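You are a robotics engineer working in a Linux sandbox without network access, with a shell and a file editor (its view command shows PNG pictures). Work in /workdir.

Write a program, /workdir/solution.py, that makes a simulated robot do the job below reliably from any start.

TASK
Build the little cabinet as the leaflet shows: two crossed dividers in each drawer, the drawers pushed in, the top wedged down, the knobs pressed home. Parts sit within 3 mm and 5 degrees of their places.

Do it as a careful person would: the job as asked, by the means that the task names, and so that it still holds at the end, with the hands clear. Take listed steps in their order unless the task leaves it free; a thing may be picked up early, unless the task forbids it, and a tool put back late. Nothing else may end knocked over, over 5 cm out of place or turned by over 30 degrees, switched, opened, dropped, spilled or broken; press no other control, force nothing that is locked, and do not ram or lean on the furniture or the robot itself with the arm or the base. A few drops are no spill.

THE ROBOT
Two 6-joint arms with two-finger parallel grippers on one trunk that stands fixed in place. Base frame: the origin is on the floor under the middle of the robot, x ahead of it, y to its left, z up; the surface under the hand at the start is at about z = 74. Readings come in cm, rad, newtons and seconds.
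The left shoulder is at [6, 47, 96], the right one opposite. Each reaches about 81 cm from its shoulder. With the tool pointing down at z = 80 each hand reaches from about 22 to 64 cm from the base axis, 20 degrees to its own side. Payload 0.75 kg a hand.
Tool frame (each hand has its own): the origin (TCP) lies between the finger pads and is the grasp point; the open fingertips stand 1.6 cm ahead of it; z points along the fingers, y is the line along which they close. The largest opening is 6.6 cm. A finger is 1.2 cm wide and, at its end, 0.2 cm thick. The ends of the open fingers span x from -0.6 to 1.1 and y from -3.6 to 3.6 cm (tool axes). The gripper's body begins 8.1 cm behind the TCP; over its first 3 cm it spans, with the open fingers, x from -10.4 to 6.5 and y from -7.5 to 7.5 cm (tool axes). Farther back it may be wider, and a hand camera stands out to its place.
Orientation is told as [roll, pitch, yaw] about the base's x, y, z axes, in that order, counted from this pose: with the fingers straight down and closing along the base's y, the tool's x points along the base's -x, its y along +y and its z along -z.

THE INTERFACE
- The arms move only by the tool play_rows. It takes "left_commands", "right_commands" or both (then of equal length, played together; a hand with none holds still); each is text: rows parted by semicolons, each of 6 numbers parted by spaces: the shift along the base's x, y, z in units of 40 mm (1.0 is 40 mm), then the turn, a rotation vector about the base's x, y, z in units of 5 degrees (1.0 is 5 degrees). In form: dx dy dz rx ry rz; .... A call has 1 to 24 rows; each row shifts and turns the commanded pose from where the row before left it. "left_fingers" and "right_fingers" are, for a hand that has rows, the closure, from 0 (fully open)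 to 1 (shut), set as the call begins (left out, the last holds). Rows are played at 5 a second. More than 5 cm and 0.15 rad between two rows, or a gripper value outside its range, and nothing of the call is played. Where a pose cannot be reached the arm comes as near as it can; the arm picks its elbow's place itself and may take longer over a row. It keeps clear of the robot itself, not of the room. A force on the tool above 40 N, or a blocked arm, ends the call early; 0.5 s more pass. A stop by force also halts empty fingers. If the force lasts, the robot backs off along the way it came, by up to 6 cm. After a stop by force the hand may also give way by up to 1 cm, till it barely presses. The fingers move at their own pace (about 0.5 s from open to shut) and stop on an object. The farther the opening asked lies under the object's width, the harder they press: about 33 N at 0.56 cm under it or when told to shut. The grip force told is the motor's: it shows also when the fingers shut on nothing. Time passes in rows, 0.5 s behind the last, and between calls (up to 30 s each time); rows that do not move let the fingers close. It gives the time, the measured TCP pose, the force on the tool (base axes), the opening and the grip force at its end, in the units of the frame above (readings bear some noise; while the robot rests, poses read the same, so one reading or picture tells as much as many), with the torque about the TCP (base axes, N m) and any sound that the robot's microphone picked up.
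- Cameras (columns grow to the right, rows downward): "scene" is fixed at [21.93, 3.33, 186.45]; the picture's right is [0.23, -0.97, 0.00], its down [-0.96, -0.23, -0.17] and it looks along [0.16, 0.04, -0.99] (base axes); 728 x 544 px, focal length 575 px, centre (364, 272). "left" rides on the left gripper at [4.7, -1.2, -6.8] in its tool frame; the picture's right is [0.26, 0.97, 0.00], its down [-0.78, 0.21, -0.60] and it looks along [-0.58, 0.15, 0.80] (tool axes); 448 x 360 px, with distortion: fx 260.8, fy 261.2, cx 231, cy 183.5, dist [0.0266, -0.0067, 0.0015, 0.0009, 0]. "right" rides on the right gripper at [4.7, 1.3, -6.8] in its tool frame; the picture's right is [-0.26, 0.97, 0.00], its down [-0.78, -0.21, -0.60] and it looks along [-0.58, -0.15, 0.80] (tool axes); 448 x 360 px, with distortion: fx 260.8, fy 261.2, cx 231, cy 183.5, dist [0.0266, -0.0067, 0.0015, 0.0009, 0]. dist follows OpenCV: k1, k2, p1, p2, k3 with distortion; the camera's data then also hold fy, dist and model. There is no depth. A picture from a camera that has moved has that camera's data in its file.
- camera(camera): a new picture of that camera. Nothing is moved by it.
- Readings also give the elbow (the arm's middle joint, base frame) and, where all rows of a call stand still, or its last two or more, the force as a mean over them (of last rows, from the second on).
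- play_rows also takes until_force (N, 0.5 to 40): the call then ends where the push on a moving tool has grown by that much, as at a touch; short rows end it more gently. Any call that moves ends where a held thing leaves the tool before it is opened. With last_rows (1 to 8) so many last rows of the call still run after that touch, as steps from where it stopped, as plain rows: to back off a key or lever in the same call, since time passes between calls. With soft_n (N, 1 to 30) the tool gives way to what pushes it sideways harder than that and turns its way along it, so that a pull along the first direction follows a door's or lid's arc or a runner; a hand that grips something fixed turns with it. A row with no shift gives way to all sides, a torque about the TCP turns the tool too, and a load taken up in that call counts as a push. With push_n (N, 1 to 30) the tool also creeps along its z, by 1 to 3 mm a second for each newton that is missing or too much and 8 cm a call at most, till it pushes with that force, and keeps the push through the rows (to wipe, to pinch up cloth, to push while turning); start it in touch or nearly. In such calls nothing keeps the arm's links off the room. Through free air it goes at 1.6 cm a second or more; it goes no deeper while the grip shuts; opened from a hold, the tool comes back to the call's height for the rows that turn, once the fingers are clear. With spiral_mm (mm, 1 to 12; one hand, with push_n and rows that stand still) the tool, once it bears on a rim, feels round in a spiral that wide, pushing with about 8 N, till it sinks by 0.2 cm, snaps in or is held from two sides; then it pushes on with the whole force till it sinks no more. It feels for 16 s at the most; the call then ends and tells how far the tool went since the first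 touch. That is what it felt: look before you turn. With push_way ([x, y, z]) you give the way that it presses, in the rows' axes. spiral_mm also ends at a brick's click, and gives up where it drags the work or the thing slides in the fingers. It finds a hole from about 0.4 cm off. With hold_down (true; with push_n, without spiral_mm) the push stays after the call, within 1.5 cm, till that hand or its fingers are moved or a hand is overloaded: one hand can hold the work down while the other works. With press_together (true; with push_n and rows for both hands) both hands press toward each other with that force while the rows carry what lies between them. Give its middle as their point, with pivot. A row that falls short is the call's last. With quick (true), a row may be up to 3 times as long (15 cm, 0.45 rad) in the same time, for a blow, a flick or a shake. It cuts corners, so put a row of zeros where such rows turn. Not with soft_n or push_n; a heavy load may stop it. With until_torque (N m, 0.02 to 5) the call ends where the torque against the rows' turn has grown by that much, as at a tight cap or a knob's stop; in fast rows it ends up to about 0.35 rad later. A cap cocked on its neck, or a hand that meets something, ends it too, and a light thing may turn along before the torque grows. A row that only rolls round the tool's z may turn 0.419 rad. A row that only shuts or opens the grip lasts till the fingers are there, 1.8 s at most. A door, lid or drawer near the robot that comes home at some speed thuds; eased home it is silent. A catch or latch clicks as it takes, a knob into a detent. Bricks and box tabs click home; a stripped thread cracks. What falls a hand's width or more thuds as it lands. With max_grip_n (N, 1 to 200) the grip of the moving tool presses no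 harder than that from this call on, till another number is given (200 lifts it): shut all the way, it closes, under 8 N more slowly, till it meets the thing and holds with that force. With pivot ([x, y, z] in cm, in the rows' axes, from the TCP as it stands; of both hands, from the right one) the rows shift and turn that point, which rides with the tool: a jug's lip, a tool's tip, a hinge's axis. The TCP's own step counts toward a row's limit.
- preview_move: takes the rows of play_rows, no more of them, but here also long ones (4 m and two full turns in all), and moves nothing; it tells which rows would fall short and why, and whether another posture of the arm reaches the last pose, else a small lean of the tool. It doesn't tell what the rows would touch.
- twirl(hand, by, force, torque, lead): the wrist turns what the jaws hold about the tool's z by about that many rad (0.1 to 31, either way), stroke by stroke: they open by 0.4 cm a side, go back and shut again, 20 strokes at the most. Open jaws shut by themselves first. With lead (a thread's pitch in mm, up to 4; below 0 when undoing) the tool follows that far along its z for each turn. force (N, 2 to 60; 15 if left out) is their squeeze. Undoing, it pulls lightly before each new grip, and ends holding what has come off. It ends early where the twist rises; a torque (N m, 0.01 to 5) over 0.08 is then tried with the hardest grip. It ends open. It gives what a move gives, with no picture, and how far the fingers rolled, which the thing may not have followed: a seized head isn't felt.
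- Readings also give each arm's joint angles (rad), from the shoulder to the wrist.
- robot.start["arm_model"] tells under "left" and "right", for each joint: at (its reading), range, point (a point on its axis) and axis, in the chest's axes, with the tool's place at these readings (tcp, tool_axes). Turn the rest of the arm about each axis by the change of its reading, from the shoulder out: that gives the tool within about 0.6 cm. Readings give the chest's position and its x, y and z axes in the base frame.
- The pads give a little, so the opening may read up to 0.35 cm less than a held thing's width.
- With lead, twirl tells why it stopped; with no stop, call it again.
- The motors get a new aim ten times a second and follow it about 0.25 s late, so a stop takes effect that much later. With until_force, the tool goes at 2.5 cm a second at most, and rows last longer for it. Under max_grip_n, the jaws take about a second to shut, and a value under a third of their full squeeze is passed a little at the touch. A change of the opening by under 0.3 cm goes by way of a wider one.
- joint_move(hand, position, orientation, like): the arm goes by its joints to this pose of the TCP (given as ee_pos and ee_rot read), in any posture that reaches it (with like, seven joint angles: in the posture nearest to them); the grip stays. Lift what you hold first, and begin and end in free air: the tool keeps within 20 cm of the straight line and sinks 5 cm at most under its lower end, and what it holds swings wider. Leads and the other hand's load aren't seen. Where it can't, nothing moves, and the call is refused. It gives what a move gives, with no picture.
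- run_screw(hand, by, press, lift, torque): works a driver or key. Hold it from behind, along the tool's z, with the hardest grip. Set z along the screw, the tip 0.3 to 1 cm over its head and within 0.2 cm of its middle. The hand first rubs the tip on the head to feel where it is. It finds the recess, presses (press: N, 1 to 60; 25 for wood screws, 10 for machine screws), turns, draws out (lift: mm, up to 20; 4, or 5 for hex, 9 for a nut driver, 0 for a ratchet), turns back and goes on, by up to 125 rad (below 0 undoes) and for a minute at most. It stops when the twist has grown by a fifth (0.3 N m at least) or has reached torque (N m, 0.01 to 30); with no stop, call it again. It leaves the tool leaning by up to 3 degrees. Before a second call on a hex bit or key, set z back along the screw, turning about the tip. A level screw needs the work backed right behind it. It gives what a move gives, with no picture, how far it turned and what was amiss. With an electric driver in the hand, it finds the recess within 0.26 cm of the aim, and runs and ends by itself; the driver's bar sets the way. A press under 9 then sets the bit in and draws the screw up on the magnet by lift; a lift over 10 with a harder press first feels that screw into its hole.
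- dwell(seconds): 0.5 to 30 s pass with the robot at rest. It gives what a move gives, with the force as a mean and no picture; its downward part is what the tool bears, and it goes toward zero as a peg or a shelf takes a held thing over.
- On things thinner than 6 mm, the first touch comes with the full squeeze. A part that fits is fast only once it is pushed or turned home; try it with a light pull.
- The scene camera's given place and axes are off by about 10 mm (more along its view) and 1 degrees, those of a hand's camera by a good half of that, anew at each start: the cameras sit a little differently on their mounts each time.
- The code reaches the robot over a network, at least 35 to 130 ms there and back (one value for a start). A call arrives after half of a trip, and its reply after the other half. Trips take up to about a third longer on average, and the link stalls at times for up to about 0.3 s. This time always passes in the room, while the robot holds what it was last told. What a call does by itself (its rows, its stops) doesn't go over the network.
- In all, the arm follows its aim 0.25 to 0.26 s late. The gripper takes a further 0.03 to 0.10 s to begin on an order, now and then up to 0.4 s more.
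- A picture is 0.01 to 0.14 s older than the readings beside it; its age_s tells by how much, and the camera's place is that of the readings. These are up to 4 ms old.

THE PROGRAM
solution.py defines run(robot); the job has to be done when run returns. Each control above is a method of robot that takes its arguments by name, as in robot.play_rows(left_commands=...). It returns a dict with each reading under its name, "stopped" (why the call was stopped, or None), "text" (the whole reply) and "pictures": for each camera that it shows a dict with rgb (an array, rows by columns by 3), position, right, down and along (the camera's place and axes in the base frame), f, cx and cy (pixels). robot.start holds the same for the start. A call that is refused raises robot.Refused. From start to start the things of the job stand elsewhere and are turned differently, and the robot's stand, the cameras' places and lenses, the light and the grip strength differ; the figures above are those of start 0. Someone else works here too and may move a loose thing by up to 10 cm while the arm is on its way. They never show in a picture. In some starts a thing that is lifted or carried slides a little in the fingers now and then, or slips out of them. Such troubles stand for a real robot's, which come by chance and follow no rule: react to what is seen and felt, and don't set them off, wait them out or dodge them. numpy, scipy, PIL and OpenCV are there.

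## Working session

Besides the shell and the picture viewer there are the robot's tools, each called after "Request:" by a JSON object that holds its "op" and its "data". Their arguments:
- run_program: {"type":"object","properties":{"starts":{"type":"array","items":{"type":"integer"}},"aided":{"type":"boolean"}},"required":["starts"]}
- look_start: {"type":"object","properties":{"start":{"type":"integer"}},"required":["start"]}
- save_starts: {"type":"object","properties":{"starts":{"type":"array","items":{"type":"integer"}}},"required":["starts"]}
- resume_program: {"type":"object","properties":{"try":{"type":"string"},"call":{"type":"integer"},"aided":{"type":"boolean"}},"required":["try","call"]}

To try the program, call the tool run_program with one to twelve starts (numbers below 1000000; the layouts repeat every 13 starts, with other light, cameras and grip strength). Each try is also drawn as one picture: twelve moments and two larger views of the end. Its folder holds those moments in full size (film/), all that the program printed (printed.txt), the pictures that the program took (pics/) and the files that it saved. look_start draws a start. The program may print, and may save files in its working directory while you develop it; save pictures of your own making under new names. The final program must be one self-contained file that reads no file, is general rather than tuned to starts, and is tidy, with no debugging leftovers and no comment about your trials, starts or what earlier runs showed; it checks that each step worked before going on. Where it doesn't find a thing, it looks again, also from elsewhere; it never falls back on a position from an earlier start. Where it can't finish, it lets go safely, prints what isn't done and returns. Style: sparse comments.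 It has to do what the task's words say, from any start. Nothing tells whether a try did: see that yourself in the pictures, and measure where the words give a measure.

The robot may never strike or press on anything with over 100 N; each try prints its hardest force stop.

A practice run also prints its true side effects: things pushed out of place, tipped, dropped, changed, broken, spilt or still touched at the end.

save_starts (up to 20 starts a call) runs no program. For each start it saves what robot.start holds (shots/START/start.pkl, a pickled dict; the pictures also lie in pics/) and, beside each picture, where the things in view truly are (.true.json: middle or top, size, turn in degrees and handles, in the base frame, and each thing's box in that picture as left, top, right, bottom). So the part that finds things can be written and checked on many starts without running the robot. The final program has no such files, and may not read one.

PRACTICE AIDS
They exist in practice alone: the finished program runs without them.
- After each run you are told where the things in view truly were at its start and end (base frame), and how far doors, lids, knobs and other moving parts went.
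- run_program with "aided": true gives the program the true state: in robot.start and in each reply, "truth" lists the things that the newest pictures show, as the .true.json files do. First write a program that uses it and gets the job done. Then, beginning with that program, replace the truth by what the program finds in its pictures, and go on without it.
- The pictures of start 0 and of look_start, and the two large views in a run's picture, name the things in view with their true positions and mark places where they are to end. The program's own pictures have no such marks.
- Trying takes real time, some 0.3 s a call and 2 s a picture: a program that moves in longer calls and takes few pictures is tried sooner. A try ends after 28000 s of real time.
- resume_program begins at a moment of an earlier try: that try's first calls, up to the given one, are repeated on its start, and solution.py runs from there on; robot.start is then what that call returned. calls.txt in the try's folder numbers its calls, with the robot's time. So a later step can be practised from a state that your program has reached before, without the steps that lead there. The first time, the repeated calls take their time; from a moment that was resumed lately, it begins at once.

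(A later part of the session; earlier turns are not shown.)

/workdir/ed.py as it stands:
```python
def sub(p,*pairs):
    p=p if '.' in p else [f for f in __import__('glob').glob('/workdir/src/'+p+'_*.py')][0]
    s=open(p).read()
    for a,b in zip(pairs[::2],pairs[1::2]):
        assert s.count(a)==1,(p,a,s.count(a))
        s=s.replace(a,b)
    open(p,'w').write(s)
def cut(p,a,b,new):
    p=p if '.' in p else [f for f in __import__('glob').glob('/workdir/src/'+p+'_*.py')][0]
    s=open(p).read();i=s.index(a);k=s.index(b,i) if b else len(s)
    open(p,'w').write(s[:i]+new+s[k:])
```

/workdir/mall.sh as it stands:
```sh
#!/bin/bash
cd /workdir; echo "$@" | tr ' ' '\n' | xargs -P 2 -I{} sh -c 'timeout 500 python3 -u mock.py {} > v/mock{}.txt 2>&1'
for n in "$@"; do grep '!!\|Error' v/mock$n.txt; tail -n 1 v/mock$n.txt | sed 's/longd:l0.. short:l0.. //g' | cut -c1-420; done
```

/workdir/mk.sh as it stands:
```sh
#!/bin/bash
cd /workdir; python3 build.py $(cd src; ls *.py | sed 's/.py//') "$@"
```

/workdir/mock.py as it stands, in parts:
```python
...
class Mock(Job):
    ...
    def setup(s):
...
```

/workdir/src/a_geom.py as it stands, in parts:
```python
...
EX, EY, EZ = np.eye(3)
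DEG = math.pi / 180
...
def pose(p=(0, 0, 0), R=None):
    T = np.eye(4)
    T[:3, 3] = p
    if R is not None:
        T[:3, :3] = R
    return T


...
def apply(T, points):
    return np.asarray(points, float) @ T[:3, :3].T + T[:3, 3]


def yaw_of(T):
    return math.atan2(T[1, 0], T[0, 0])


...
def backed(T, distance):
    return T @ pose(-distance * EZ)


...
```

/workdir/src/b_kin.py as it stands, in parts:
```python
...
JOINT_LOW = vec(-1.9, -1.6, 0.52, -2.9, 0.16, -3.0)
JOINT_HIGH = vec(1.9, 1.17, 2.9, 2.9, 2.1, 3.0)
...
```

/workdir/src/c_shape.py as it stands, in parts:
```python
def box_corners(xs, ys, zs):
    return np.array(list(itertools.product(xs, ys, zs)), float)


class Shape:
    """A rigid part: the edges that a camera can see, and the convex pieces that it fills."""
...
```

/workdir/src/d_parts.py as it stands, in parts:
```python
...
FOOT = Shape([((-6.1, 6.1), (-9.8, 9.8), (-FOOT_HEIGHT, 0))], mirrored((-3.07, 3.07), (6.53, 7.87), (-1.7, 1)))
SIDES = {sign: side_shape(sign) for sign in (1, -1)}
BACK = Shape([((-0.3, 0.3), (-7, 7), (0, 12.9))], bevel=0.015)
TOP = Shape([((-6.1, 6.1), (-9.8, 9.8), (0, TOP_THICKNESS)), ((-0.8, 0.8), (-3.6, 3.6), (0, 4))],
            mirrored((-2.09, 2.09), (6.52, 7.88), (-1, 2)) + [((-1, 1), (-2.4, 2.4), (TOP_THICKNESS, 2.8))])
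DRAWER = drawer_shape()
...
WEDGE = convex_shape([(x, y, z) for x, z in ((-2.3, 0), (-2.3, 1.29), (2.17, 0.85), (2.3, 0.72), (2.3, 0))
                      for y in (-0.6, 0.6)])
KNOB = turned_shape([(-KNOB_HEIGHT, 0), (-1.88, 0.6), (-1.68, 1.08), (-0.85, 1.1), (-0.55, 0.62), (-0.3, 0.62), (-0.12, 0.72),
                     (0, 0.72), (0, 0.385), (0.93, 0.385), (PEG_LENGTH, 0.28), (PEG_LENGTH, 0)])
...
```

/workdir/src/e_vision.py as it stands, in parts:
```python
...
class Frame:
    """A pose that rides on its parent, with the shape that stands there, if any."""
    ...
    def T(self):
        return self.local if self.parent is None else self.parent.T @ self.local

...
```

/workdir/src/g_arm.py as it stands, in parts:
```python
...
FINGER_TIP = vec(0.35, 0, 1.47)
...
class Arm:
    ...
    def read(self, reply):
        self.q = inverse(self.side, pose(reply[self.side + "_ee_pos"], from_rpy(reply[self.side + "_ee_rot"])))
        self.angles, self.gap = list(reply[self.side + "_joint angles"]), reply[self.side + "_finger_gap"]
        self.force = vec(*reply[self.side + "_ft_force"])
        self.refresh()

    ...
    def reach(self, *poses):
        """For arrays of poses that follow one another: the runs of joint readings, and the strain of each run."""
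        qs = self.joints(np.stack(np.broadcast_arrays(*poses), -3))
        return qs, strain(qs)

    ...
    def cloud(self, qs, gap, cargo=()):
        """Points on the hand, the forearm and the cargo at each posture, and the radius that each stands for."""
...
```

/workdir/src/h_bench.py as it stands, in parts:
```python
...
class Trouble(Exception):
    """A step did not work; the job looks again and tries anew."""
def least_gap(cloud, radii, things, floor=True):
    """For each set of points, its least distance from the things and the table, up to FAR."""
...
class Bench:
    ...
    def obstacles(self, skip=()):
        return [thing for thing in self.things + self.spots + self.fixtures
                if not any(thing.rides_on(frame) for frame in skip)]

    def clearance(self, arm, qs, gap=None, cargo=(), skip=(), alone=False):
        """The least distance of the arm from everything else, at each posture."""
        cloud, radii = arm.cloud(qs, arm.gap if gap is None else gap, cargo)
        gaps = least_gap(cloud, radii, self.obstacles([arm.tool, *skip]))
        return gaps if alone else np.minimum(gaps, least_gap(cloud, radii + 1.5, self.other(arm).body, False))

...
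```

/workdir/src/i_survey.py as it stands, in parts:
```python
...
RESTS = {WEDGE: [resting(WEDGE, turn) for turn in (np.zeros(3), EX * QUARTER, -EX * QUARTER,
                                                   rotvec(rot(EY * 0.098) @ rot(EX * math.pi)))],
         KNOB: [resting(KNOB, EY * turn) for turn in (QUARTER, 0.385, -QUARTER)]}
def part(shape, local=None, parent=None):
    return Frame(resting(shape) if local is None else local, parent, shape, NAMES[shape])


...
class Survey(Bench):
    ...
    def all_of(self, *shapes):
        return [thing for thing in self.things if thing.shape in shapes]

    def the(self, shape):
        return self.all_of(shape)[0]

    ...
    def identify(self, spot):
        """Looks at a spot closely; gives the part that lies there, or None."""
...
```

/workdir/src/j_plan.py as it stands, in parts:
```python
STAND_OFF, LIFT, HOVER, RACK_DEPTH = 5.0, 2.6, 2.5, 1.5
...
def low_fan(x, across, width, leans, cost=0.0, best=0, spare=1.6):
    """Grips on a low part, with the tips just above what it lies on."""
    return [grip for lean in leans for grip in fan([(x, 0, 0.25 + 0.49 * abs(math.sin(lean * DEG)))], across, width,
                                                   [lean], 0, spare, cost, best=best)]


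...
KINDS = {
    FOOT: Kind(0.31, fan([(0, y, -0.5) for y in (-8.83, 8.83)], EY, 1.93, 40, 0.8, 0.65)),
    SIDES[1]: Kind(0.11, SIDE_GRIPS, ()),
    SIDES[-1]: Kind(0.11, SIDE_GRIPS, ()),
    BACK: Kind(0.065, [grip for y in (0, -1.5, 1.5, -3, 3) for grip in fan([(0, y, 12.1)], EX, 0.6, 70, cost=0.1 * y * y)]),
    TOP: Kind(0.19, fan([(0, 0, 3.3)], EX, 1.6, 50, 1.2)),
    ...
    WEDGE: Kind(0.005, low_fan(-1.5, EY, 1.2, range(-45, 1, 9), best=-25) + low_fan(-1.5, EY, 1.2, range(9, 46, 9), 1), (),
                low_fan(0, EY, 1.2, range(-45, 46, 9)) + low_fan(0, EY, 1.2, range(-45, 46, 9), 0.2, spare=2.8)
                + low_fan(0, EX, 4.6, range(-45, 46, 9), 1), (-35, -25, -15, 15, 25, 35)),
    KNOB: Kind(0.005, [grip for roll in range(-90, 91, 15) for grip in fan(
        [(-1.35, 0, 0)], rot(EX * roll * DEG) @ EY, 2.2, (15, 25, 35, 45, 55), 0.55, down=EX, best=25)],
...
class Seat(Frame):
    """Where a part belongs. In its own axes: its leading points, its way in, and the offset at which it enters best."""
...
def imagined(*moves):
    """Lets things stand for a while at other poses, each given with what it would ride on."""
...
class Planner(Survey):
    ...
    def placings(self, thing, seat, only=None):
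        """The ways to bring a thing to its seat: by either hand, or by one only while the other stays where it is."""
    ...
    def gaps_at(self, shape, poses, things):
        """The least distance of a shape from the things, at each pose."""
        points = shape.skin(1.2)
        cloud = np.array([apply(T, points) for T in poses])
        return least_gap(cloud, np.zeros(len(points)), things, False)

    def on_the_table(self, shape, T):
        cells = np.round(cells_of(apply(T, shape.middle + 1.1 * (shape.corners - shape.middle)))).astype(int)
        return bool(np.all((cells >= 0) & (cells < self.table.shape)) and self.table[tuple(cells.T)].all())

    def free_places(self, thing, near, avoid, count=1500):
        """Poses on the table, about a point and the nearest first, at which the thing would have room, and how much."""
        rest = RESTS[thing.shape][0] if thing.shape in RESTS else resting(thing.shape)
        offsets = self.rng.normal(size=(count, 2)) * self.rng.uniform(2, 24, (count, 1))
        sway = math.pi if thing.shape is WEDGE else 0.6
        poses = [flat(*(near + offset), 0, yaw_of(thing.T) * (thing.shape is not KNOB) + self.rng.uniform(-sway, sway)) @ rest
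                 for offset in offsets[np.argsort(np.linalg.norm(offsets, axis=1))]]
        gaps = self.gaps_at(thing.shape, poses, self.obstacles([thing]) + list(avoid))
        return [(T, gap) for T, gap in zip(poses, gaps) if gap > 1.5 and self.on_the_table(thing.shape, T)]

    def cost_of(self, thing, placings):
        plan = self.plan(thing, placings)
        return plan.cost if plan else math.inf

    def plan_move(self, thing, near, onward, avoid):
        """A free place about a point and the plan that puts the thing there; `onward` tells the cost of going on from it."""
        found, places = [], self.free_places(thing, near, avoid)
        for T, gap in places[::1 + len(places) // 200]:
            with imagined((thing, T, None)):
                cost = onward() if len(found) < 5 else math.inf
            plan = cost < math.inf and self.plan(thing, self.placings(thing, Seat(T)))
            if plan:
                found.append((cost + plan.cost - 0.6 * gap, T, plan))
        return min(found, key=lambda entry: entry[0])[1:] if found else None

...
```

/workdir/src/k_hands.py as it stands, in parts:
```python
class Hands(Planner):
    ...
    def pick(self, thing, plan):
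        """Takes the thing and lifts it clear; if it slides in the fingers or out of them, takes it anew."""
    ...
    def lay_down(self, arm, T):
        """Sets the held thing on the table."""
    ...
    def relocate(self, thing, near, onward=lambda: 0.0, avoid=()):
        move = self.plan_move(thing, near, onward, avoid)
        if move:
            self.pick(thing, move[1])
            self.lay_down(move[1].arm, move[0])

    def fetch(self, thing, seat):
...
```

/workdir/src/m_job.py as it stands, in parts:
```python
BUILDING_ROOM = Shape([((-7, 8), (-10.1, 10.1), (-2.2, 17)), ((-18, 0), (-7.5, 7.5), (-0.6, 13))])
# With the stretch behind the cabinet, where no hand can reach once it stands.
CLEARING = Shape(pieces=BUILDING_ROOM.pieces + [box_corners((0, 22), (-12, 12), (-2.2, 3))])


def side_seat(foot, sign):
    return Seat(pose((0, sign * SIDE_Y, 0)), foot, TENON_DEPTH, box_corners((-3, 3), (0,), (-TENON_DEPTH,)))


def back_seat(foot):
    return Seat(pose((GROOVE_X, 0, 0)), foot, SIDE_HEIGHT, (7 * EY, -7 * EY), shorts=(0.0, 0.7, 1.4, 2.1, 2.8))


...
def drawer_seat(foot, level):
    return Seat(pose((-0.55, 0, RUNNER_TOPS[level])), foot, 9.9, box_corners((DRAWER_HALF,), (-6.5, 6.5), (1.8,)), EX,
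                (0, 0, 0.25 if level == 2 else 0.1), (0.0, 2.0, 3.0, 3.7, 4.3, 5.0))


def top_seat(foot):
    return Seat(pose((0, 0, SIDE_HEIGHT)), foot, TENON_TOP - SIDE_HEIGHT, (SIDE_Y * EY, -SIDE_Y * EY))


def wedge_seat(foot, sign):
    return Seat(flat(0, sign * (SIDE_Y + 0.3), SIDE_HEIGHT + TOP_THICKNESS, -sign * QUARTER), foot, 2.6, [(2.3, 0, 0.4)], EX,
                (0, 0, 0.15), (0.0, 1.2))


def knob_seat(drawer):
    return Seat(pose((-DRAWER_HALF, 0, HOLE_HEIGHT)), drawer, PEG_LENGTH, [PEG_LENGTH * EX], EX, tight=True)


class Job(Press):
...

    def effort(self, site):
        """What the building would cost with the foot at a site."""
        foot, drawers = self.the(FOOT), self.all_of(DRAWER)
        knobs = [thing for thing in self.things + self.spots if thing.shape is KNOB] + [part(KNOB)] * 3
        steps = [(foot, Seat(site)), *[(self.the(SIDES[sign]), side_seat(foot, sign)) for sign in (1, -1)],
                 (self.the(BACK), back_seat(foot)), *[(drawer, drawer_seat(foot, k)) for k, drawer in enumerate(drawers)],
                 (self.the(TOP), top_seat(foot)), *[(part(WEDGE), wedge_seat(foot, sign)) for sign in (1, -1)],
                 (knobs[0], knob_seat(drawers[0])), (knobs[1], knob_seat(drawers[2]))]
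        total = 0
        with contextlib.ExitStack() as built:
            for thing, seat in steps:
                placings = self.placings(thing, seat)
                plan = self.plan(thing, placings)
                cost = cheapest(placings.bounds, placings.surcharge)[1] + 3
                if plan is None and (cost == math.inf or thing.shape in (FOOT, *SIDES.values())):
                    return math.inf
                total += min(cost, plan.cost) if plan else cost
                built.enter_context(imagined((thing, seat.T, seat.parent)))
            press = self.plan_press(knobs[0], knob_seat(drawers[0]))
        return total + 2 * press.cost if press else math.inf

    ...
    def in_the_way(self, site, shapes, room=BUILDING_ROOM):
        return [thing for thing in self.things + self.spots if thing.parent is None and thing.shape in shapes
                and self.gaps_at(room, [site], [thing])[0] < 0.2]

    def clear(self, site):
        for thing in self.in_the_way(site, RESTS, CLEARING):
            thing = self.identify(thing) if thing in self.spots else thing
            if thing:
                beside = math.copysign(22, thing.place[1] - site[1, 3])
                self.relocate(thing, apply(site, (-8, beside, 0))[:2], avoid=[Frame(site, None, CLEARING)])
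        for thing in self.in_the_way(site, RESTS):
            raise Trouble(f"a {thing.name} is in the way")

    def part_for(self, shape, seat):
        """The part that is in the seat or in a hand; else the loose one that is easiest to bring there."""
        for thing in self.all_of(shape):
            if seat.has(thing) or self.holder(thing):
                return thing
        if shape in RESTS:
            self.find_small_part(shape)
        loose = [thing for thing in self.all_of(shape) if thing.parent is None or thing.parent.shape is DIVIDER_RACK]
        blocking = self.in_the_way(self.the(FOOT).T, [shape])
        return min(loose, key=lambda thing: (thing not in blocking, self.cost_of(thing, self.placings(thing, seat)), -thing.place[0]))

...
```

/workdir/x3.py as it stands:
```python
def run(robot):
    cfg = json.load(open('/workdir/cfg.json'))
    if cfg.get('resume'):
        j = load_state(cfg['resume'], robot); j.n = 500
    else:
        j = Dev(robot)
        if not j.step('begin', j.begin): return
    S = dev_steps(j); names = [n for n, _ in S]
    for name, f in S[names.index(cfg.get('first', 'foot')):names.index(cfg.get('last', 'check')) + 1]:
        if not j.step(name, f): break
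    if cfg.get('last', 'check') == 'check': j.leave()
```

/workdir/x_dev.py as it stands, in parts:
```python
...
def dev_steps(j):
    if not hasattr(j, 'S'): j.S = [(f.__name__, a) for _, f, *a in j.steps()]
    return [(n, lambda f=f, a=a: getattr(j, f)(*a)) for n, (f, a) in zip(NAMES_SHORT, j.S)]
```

View /workdir/v/a.png

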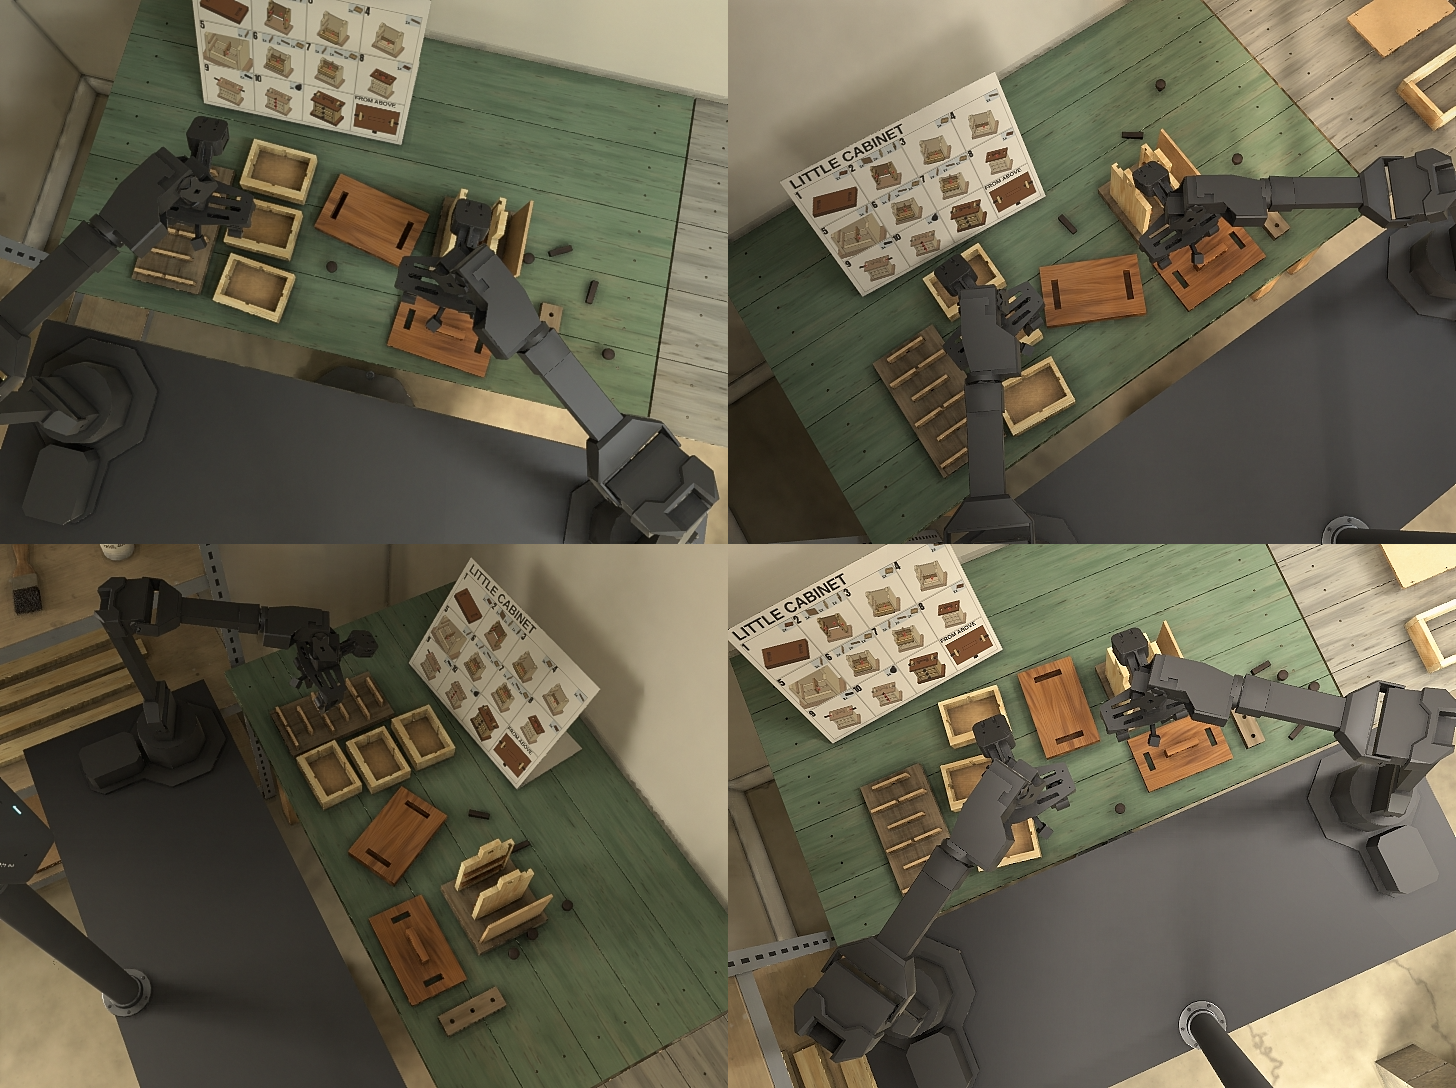

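```bash
cd /workdir; cp -r src src_bak_0310; cat > e5.py <<'EOF'
from ed import *
sub('j','''        gaps = self.gaps_at(thing.shape, poses, self.obstacles([thing]) + list(avoid))
        return [(T, gap) for T, gap in zip(poses, gaps) if gap > 1.5 and self.on_the_table(thing.shape, T)]
''','''        gaps, margins = (self.gaps_at(thing.shape, poses, things) for things in (self.obstacles([thing]), avoid))
        return [(T, gap) for T, gap, margin in zip(poses, gaps, margins)
                if gap > 1.5 and margin > 0.5 and self.on_the_table(thing.shape, T)]
''')
sub('k','''        move = self.plan_move(thing, near, onward, avoid)
        if move:
            self.pick(thing, move[1])
            self.lay_down(move[1].arm, move[0])
''','''        """Moves a thing to a better place on the table; tells whether there was one."""
        move = self.plan_move(thing, near, onward, avoid)
        if move:
            self.pick(thing, move[1])
            self.lay_down(move[1].arm, move[0])
        return bool(move)
''')
sub('m','''    def effort(self, site):
        """What the building would cost with the foot at a site."""
        foot, drawers = self.the(FOOT), self.all_of(DRAWER)
        knobs = [thing for thing in self.things + self.spots if thing.shape is KNOB] + [part(KNOB)] * 3
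        steps = [(foot, Seat(site)), *[(self.the(SIDES[sign]), side_seat(foot, sign)) for sign in (1, -1)],
                 (self.the(BACK), back_seat(foot)), *[(drawer, drawer_seat(foot, k)) for k, drawer in enumerate(drawers)],
                 (self.the(TOP), top_seat(foot)), *[(part(WEDGE), wedge_seat(foot, sign)) for sign in (1, -1)],
                 (knobs[0], knob_seat(drawers[0])), (knobs[1], knob_seat(drawers[2]))]
''','''    def carcass(self, site):
        """The large parts in their order, each with its seat."""
        foot = self.the(FOOT)
        return [(foot, Seat(site)), *[(self.the(SIDES[sign]), side_seat(foot, sign)) for sign in (1, -1)],
                (self.the(BACK), back_seat(foot)),
                *[(drawer, drawer_seat(foot, level)) for level, drawer in enumerate(self.all_of(DRAWER))],
                (self.the(TOP), top_seat(foot))]

    def later_cost(self, site, thing):
        """What it would cost to mount a wedge or a knob from where it lies, once the large parts stand at a site."""
        seat = knob_seat(self.all_of(DRAWER)[1]) if thing.shape is KNOB else wedge_seat(self.the(FOOT), 1)
        with contextlib.ExitStack() as built:
            for large, place in self.carcass(site):
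                built.enter_context(imagined((large, place.T, place.parent)))
            return self.cost_of(thing, self.placings(thing, seat))

    def effort(self, site):
        """What the building would cost with the foot at a site."""
        foot, drawers = self.the(FOOT), self.all_of(DRAWER)
        knobs = [thing for thing in self.things + self.spots if thing.shape is KNOB] + [part(KNOB)] * 3
        steps = [*self.carcass(site), *[(part(WEDGE), wedge_seat(foot, sign)) for sign in (1, -1)],
                 (knobs[0], knob_seat(drawers[0])), (knobs[1], knob_seat(drawers[2]))]
''','''            if thing:
                beside = math.copysign(22, thing.place[1] - site[1, 3])
                self.relocate(thing, apply(site, (-8, beside, 0))[:2], avoid=[Frame(site, None, CLEARING)])
''','''            for onward in (functools.partial(self.later_cost, site, thing), lambda: 0.0):
                if not thing or self.relocate(thing, apply(site, (-14, 0, 0))[:2], onward, [Frame(site, None, CLEARING)]):
                    break
''')
EOF
python3 e5.py; ./mk.sh x_dev.py x3.py; time ./mall.sh 4 5; cat v/mock4.txt | cut -c1-170 | head -20
```

```text
2641 lines
4 site [42.  8.] 0 sim 887 cpu 90 wedge:l7.5 foot:l1.2 lefts:l1.8 right:r0.6 back:r2.2 back:l0.7 longd:l1.0 short:l0.9 drawe:l2.9 pushd:l2.0 drawe:l1.6 pushd:l0.9 drawe:l0.5 top:r0.9 wedge:l1.6 wedge:r1.9 knob:r3.0 pusht:l0.5 F:r16.4 pushk:l1.3 pusht:r3.0 F:l23.9 knob:r2.6 pusht:l0.5 F:r16.0 pushk:l1.0 pusht:r3.0 F:l23.9 knob:r2.5 pusht:l0.9 F:r15.9 pushk:l0.8 pusht:r3.0 F:l23.9
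  !! wedge-1 no grip brings the wedge to its place
5 site [42.  8.] 0 sim 580 cpu 67 wedge:l2.4 foot:l1.2 lefts:l1.8 right:r0.6 back:r2.2 back:l0.7 longd:l1.0 short:l0.9 drawe:l2.9 pushd:l2.0 drawe:l1.6 pushd:l0.8 drawe:l0.5 top:r1.0 wedge:l1.6
     wedge left cost 7.49 lean 27 short 0.0 tip [0.  0.  0.5] z [-0.5  0.  -0.9] x [-0.9  0.   0.5]
     foot left cost 1.23 lean 0 short 0.0 tip [ 0.   8.8 -1.3] z [ 0.  0. -1.] x [-1.  0.  0.]
   foot cpu 23.7 sim 38
     left side left cost 1.79 lean 60 short 0.0 tip [ 0.  -0.9 14.4] z [ 0.  -0.9 -0.5] x [ 0.  -0.5  0.9]
   sideL cpu 0.4 sim 27
     right side right cost 0.62 lean 20 short 0.0 tip [ 0.   0.3 14. ] z [ 0.   0.3 -0.9] x [-0.   0.9  0.3]
   sideR cpu 2.3 sim 32
     back right cost 2.24 lean 60 short 0.0 tip [ 0.  -2.1 11.6] z [ 0.   0.9 -0.5] x [-0.   0.5  0.9]
     back left cost 0.70 lean 20 short 0.0 tip [ 0.  -0.3 11.2] z [ 0.  -0.3 -0.9] x [ 0.  -0.9  0.3]
   back cpu 5.5 sim 82
     long divider left cost 0.77 lean 0 short 0.0 tip [ 0.  -1.5  1.4] z [ 0.  0. -1.] x [-0.  1.  0.]
   div0l cpu 2.0 sim 32
     short divider left cost 0.76 lean 0 short 0.0 tip [ 0.  -1.8  1.4] z [ 0.  0. -1.] x [-0.  1.  0.]
   div0s cpu 1.6 sim 25
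     long divider left cost 0.76 lean 0 short 0.0 tip [0.  1.5 1.4] z [ 0.  0. -1.] x [ 0. -1.  0.]
   div1l cpu 1.5 sim 34
     short divider left cost 0.76 lean 0 short 0.0 tip [ 0.  -1.8  1.4] z [ 0.  0. -1.] x [-0.  1.  0.]
   div1s cpu 1.4 sim 27
     long divider left cost 1.00 lean 0 short 0.0 tip [0.  1.5 1.4] z [ 0.  0. -1.] x [ 0. -1.  0.]
   div2l cpu 0.8 sim 26
real	1m31.393s
user	2m30.168s
sys	0m1.938s
```

```bash
cd /workdir; cat > t36.py <<'EOF'
exec(open('/workdir/mock.py').read().split("if __name__")[0])
Mock.verbose=False
n=int(sys.argv[1]);m=Mock(n);m.setup()
for name,f in dev_steps(m):
    if name==sys.argv[2]: break
    f()
for w in [t for t in m.all_of(WEDGE,KNOB) if t.parent is None and (t.shape is WEDGE)==(sys.argv[2][0]=='w')]:
    print(n,w.name,w.place,round(yaw_of(w.T)/DEG))
    kind=KINDS[w.shape];grips=kind.grips+kind.table_grips
    tools=w.T@kind.likes@np.array([g.T for g in grips])[:,None]
    for arm in m.arms:
        qs,s=arm.reach(tools,backed(tools,STAND_OFF),pose(LIFT*EZ)@tools);R=[]
        for g,k in zip(*np.nonzero(np.isfinite(s))):
            c=m.clearance(arm,qs[g,k,:2],grips[g].opening,alone=True).min()
            R.append((-c,g,k))
        for c,g,k in sorted(R)[:8]:
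            worst=min(m.obstacles(),key=lambda t:least_gap(*arm.cloud(qs[g,k,:2],grips[g].opening),[t],False).min())
            print('  ',arm.side,g,k,apply(grips[g].T,FINGER_TIP).round(1),grips[g].T[:3,2].round(2),grips[g].T[:3,0].round(1),'strain %.1f clear %.2f'%(s[g,k],-c),worst.name,qs[g,k,0].round(2))
print(JOINT_LOW,JOINT_HIGH)
EOF
python3 t36.py 5 wedge-1 > v/a.txt & python3 t36.py 0 knob2 > v/b.txt; wait; cat v/a.txt v/b.txt; cat src/b_kin.py
```

```text
5 wedge [63.2 -4.7 74. ] -1
   right 2 5 [-1.5  0.   0.5] [ 0.59  0.   -0.81] [-0.8  0.  -0.6] strain 0.9 clear 0.01 wedge [ 0.69  1.14  0.8  -0.28  0.61  0.45]
   right 2 6 [-1.5  0.   0.5] [ 0.59  0.   -0.81] [-0.8  0.  -0.6] strain 0.8 clear -0.09 wedge [ 0.65  1.12  0.84 -0.06  0.55  0.1 ]
   right 3 5 [-1.5  0.   0.5] [ 0.59  0.   -0.81] [ 0.8 -0.   0.6] strain 0.8 clear -0.64 panel rack [ 0.69  1.12  0.85 -0.3   0.57 -2.67]
   right 0 5 [-1.5  0.   0.6] [ 0.71  0.   -0.71] [-0.7  0.  -0.7] strain 0.7 clear -0.79 panel rack [ 0.7   1.08  1.02 -0.62  0.34  0.8 ]
   right 0 6 [-1.5  0.   0.6] [ 0.71  0.   -0.71] [-0.7  0.  -0.7] strain 1.0 clear -0.79 panel rack [ 0.65  1.06  1.06 -0.16  0.25  0.2 ]
   right 22 5 [0.  0.  0.6] [ 0.71  0.   -0.71] [-0.7  0.  -0.7] strain 0.9 clear -0.79 panel rack [ 0.69  1.14  0.89 -0.52  0.4   0.68]
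   right 44 5 [0.  0.  0.6] [ 0.71  0.   -0.71] [-0.7  0.  -0.7] strain 0.9 clear -0.79 panel rack [ 0.69  1.14  0.89 -0.52  0.4   0.68]
   right 87 1 [0.  0.  0.6] [ 0.    0.71 -0.71] [ 0.  -0.7 -0.7] strain 1.0 clear -0.79 panel rack [ 0.56  1.16  0.85  0.63  0.47 -0.85]
[-1.9  -1.6   0.52 -2.9   0.16 -3.  ] [1.9  1.17 2.9  2.9  2.1  3.  ]
0 knob [40.   13.2  75.05] 0
   left 26 17 [-1.  -0.3 -0.2] [ 0.71 -0.61 -0.35] [-0.7 -0.6 -0.4] strain 0.1 clear -0.49 foot [-0.99  0.6   2.06  1.85  0.51  0.68]
   left 46 15 [-1.  -0.2 -0.3] [ 0.71 -0.35 -0.61] [-0.7 -0.4 -0.6] strain 0.1 clear -0.49 foot [-0.99  0.6   2.06  1.85  0.51  0.68]
   left 56 14 [-1.  -0.1 -0.4] [ 0.71 -0.18 -0.68] [-0.7 -0.2 -0.7] strain 0.1 clear -0.49 foot [-0.99  0.6   2.06  1.85  0.51  0.68]
   left 76 12 [-1.   0.1 -0.4] [ 0.71  0.18 -0.68] [-0.7  0.2 -0.7] strain 0.1 clear -0.49 foot [-0.99  0.6   2.06  1.85  0.51  0.68]
   left 96 10 [-1.   0.3 -0.3] [ 0.71  0.5  -0.5 ] [-0.7  0.5 -0.5] strain 0.1 clear -0.49 foot [-0.99  0.6   2.06  1.85  0.51  0.68]
   left 66 13 [-1.   0.  -0.4] [ 0.71  0.   -0.71] [-0.7  0.  -0.7] strain 0.1 clear -0.49 foot [-0.99  0.6   2.06  1.85  0.51  0.68]
   left 106 9 [-1.   0.3 -0.2] [ 0.71  0.61 -0.35] [-0.7  0.6 -0.4] strain 0.1 clear -0.49 foot [-0.99  0.6   2.06  1.85  0.51  0.68]
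   left 126 7 [-1.   0.4 -0. ] [ 0.71  0.71 -0.  ] [-0.7  0.7 -0. ] strain 0.1 clear -0.49 foot [-0.99  0.6   2.06  1.85  0.51  0.68]
   right 104 5 [-0.9  0.3 -0.2] [ 0.82  0.5  -0.29] [-0.6  0.7 -0.4] strain 0.7 clear -0.89 drawer [ 1.11  1.1   0.84 -0.32  0.64 -2.61]
   right 14 14 [-0.9 -0.3 -0.1] [ 0.82 -0.55 -0.15] [-0.6 -0.8 -0.2] strain 0.7 clear -0.89 drawer [ 1.11  1.1   0.84 -0.32  0.64 -2.61]
   right 24 13 [-0.9 -0.3 -0.2] [ 0.82 -0.5  -0.29] [-0.6 -0.7 -0.4] strain 0.7 clear -0.89 drawer [ 1.11  1.1   0.84 -0.32  0.64 -2.61]
   right 54 10 [-0.9 -0.1 -0.3] [ 0.82 -0.15 -0.55] [-0.6 -0.2 -0.8] strain 0.7 clear -0.89 drawer [ 1.11  1.1   0.84 -0.32  0.64 -2.61]
   right 84 7 [-0.9  0.2 -0.3] [ 0.82  0.29 -0.5 ] [-0.6  0.4 -0.7] strain 0.7 clear -0.89 drawer [ 1.11  1.1   0.84 -0.32  0.64 -2.61]
   right 4 15 [-0.9 -0.3 -0. ] [ 0.82 -0.57 -0.  ] [-0.6 -0.8 -0. ] strain 0.7 clear -0.89 drawer [ 1.11  1.1   0.84 -0.32  0.64 -2.61]
   right 44 11 [-0.9 -0.2 -0.3] [ 0.82 -0.29 -0.5 ] [-0.6 -0.4 -0.7] strain 0.7 clear -0.89 drawer [ 1.11  1.1   0.84 -0.32  0.64 -2.61]
   right 74 8 [-0.9  0.1 -0.3] [ 0.82  0.15 -0.55] [-0.6  0.2 -0.8] strain 0.7 clear -0.89 drawer [ 1.11  1.1   0.84 -0.32  0.64 -2.61]
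[-1.9  -1.6   0.52 -2.9   0.16 -3.  ] [1.9  1.17 2.9  2.9  2.1  3.  ]
UPPER_ARM, UPPER_BEND, FOREARM, HAND_LENGTH = math.hypot(5.955, 30.0), math.atan2(5.955, 30.0), 30.0, 19.98
SHOULDER = {"left": vec(6, 47, 96), "right": vec(6, -47, 96)}
JOINT_LOW = vec(-1.9, -1.6, 0.52, -2.9, 0.16, -3.0)
JOINT_HIGH = vec(1.9, 1.17, 2.9, 2.9, 2.1, 3.0)


def forward(side, q):
    """Tool pose, and the point and axis of each joint."""
    R0 = rot(EZ * q[0])
    R1 = R0 @ rot(EY * (q[1] + UPPER_BEND))
    R2 = R0 @ rot(EY * (q[1] + q[2]))
    R3 = R2 @ rot(EZ * q[3])
    R4 = R3 @ rot(EY * q[4])
    shoulder = SHOULDER[side]
    elbow = shoulder + R1[:, 2] * UPPER_ARM
    wrist = elbow + R2[:, 2] * FOREARM
    T = pose(wrist + R4[:, 2] * HAND_LENGTH, R4 @ rot(EZ * q[5]))
    return (T, np.array([shoulder, shoulder, elbow, wrist, wrist, wrist]),
            np.array([EZ, R0[:, 1], R0[:, 1], R2[:, 2], R3[:, 1], R4[:, 2]]))


def inverse(side, T):
    """Joint angles, for one pose or for many, with the elbow up and the wrist bent down."""
    x, y, z = np.moveaxis(T[..., :3, 3] - HAND_LENGTH * T[..., :3, 2] - SHOULDER[side], -1, 0)
    bend = np.arccos(np.clip((x * x + y * y + z * z - UPPER_ARM ** 2 - FOREARM ** 2) / (2 * UPPER_ARM * FOREARM), -1, 1))
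    q0, q2 = np.arctan2(y, x), bend + UPPER_BEND
    q1 = (np.arctan2(np.hypot(x, y), z) - UPPER_BEND
          - np.arctan2(FOREARM * np.sin(bend), UPPER_ARM + FOREARM * np.cos(bend)))
    c0, s0, c, s = np.cos(q0), np.sin(q0), np.cos(q1 + q2), np.sin(q1 + q2)
    M = np.stack([c0 * c, s0 * c, -s, -s0, c0, 0 * c, c0 * s, s0 * s, c], -1).reshape(*q0.shape, 3, 3) @ T[..., :3, :3]
    return np.stack([q0, q1, q2, np.arctan2(M[..., 1, 2], M[..., 0, 2]), np.arccos(np.clip(M[..., 2, 2], -1, 1)),
                     np.arctan2(M[..., 2, 1], -M[..., 2, 0])], -1)


def strain(qs):
    """How near a run of postures, or each of many runs, comes to the joints' limits; infinite if it passes them."""
    margins = np.minimum(qs - JOINT_LOW, JOINT_HIGH - qs)
    possible = (margins.min((-2, -1)) > 0) & (np.ptp(qs, axis=-2).max(-1) < 1.5)
    return np.where(possible, np.exp(-np.abs(margins) / 0.12).sum(-1).max(-1), math.inf)


def jacobian(side, q):
    """Rows: shift of the TCP, then turn of the tool."""
    T, points, axes = forward(side, q)
    return np.vstack([np.cross(axes, T[:3, 3] - points).T, axes.T])
```

```bash
cd /workdir; cat > e5.py <<'EOF'
from ed import *
sub('j','''        found, places = [], self.free_places(thing, near, avoid)
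''','''        if self.cost_of(thing, self.placings(thing, Seat(thing.T))) == math.inf:
            return None
        found, places = [], self.free_places(thing, near, avoid)
''','''                low_fan(0, EY, 1.2, range(-45, 46, 9)) + low_fan(0, EY, 1.2, range(-45, 46, 9), 0.2, spare=2.8)
                + low_fan(0, EX, 4.6, range(-45, 46, 9), 1), (-35, -25, -15, 15, 25, 35)),
''','''                [grip for x in (0, -1.5, 1.2) for grip in low_fan(x, EY, 1.2, range(-45, 46, 9), 0.2 + abs(x) / 5, spare=2.8)]
                + low_fan(0, EY, 1.2, range(-45, 46, 9)) + low_fan(0, EX, 4.6, range(-45, 46, 9), 1),
                (-35, -25, -15, 15, 25, 35)),
''')
cut('m','    def clear(self, site):','    def part_for(','''    def clear(self, site):
        """Moves the small parts that lie in the way, or that no hand could take once the cabinet stands."""
        near = apply(site, (-14, 0, 0))[:2]
        for thing in self.in_the_way(site, RESTS, SURROUNDINGS):
            thing = self.identify(thing) if thing in self.spots else thing
            later = functools.partial(self.later_cost, site, thing)
            if thing and (thing in self.in_the_way(site, RESTS) or later() == math.inf):
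                if not self.relocate(thing, near, later, [Frame(site, None, BUILDING_ROOM)]):
                    self.relocate(thing, near, avoid=[Frame(site, None, SURROUNDINGS)])
        for thing in self.in_the_way(site, RESTS):
            raise Trouble(f"a {thing.name} is in the way")

''')
sub('m','''# With the stretch behind the cabinet, where no hand can reach once it stands.
CLEARING = Shape(pieces=BUILDING_ROOM.pieces + [box_corners((0, 22), (-12, 12), (-2.2, 3))])
''','''SURROUNDINGS = Shape(pieces=BUILDING_ROOM.pieces + [box_corners((-9, 24), (-17, 17), (-2.2, 3))])
''')
EOF
python3 e5.py; grep -n CLEARING src/*.py; ./mk.sh x_dev.py x3.py; (./mall.sh 0 5 1 3 6 7 8 9 10 11 12 2 4 > v/mall.txt 2>&1 &) ; sleep 1
```

```text
2646 lines
```

Request:
{"op": "resume_program", "data": {"try": "030_start2", "call": 569}}

```text
start 2: the program ran to its end; ended at 1501 s after 336 calls; force stops 0; side effects: none; picture: runs/035_start2/film.png
truly, at the start (base frame, cm): cabinet foot middle [45.1, 6.9, 75.1], turned -82.0 degrees; cabinet side middle [51.3, -7.9, 83.7], turned -90.0 degrees; cabinet side middle [51.3, -14.1, 83.7], turned -90.0 degrees; cabinet back middle [51.3, -19.7, 81.0], turned 0.0 degrees; cabinet top middle [34.2, -15.9, 76.0], turned -87.0 degrees; tusk wedge middle [62.3, -24.1, 74.6], turned 17.0 degrees; tusk wedge middle [62.6, 10.8, 74.6], turned -61.0 degrees; drawer box middle [31.8, 26.3, 75.8], turned -81.0 degrees; long divider middle [30.6, 44.0, 76.1], turned -90.0 degrees; short divider middle [35.0, 44.0, 76.1], turned -90.0 degrees; drawer box middle [44.8, 25.9, 75.8], turned -86.0 degrees; long divider middle [39.6, 44.0, 76.1], turned -90.0 degrees; short divider middle [44.0, 44.0, 76.1],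 turned -90.0 degrees; drawer box middle [60.5, 27.6, 75.8], turned -91.0 degrees; long divider middle [48.6, 44.0, 76.1], turned -90.0 degrees; drawer knob middle [51.2, -41.8, 75.5], turned -105.0 degrees
truly, at the end (base frame, cm): cabinet foot middle [42.3, 6.8, 75.1], turned -91.0 degrees; cabinet side middle [42.5, 13.6, 83.7], turned -91.0 degrees; cabinet side middle [42.2, -0.1, 83.7], turned -91.0 degrees; cabinet top middle [42.3, 6.8, 91.2], turned -91.0 degrees; tusk wedge middle [42.2, -0.7, 91.0], turned -93.0 degrees; tusk wedge middle [42.5, 14.1, 91.0], turned 89.0 degrees; drawer box middle [41.9, 6.7, 78.0], turned -91.0 degrees; drawer box middle [41.9, 6.8, 82.6], turned -91.0 degrees; long divider middle [42.2, 6.8, 82.7], turned 89.0 degrees; short divider middle [42.2, 6.8, 82.7], turned -1.0 degrees; drawer box middle [41.9, 6.7, 87.2], turned -91.0 degrees; drawer knob middle [36.5, 6.8, 87.5], turned -73.0 degrees; drawer knob middle [36.5, 6.8, 78.2], turned 95.0 degrees; drawer knob middle [36.5, 6.9, 82.9], turned -95.0 degrees; small frame middle [35.3, -83.0, 76.3], turned -90.0 degrees
knob0 147; knob1 168; (the knob is not where it was) (a move was stopped: stopped in row 2 (left hand): the arm was blocked (hand on something outside); the commanded pose is now the measured one) knob2 242; check CRASH , eye), apply(inv(thing.T), points))]
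                     ~~~~~~~~~~~~~~~~~^^^^^^^^^^^^^^^^^^^^^^^^^^^^^^^^^^^^^^^^^^^^^^^^^^^^^^^
  File "solution.py", line 245, in hides
    outside = (self.faces[..., :3] @ eye + self.faces[..., 3] + self.bevel - margin)[..., None]
                                                                ^^^^^^^^^^
AttributeError: 'Shape' object has no attribute 'bevel'
```

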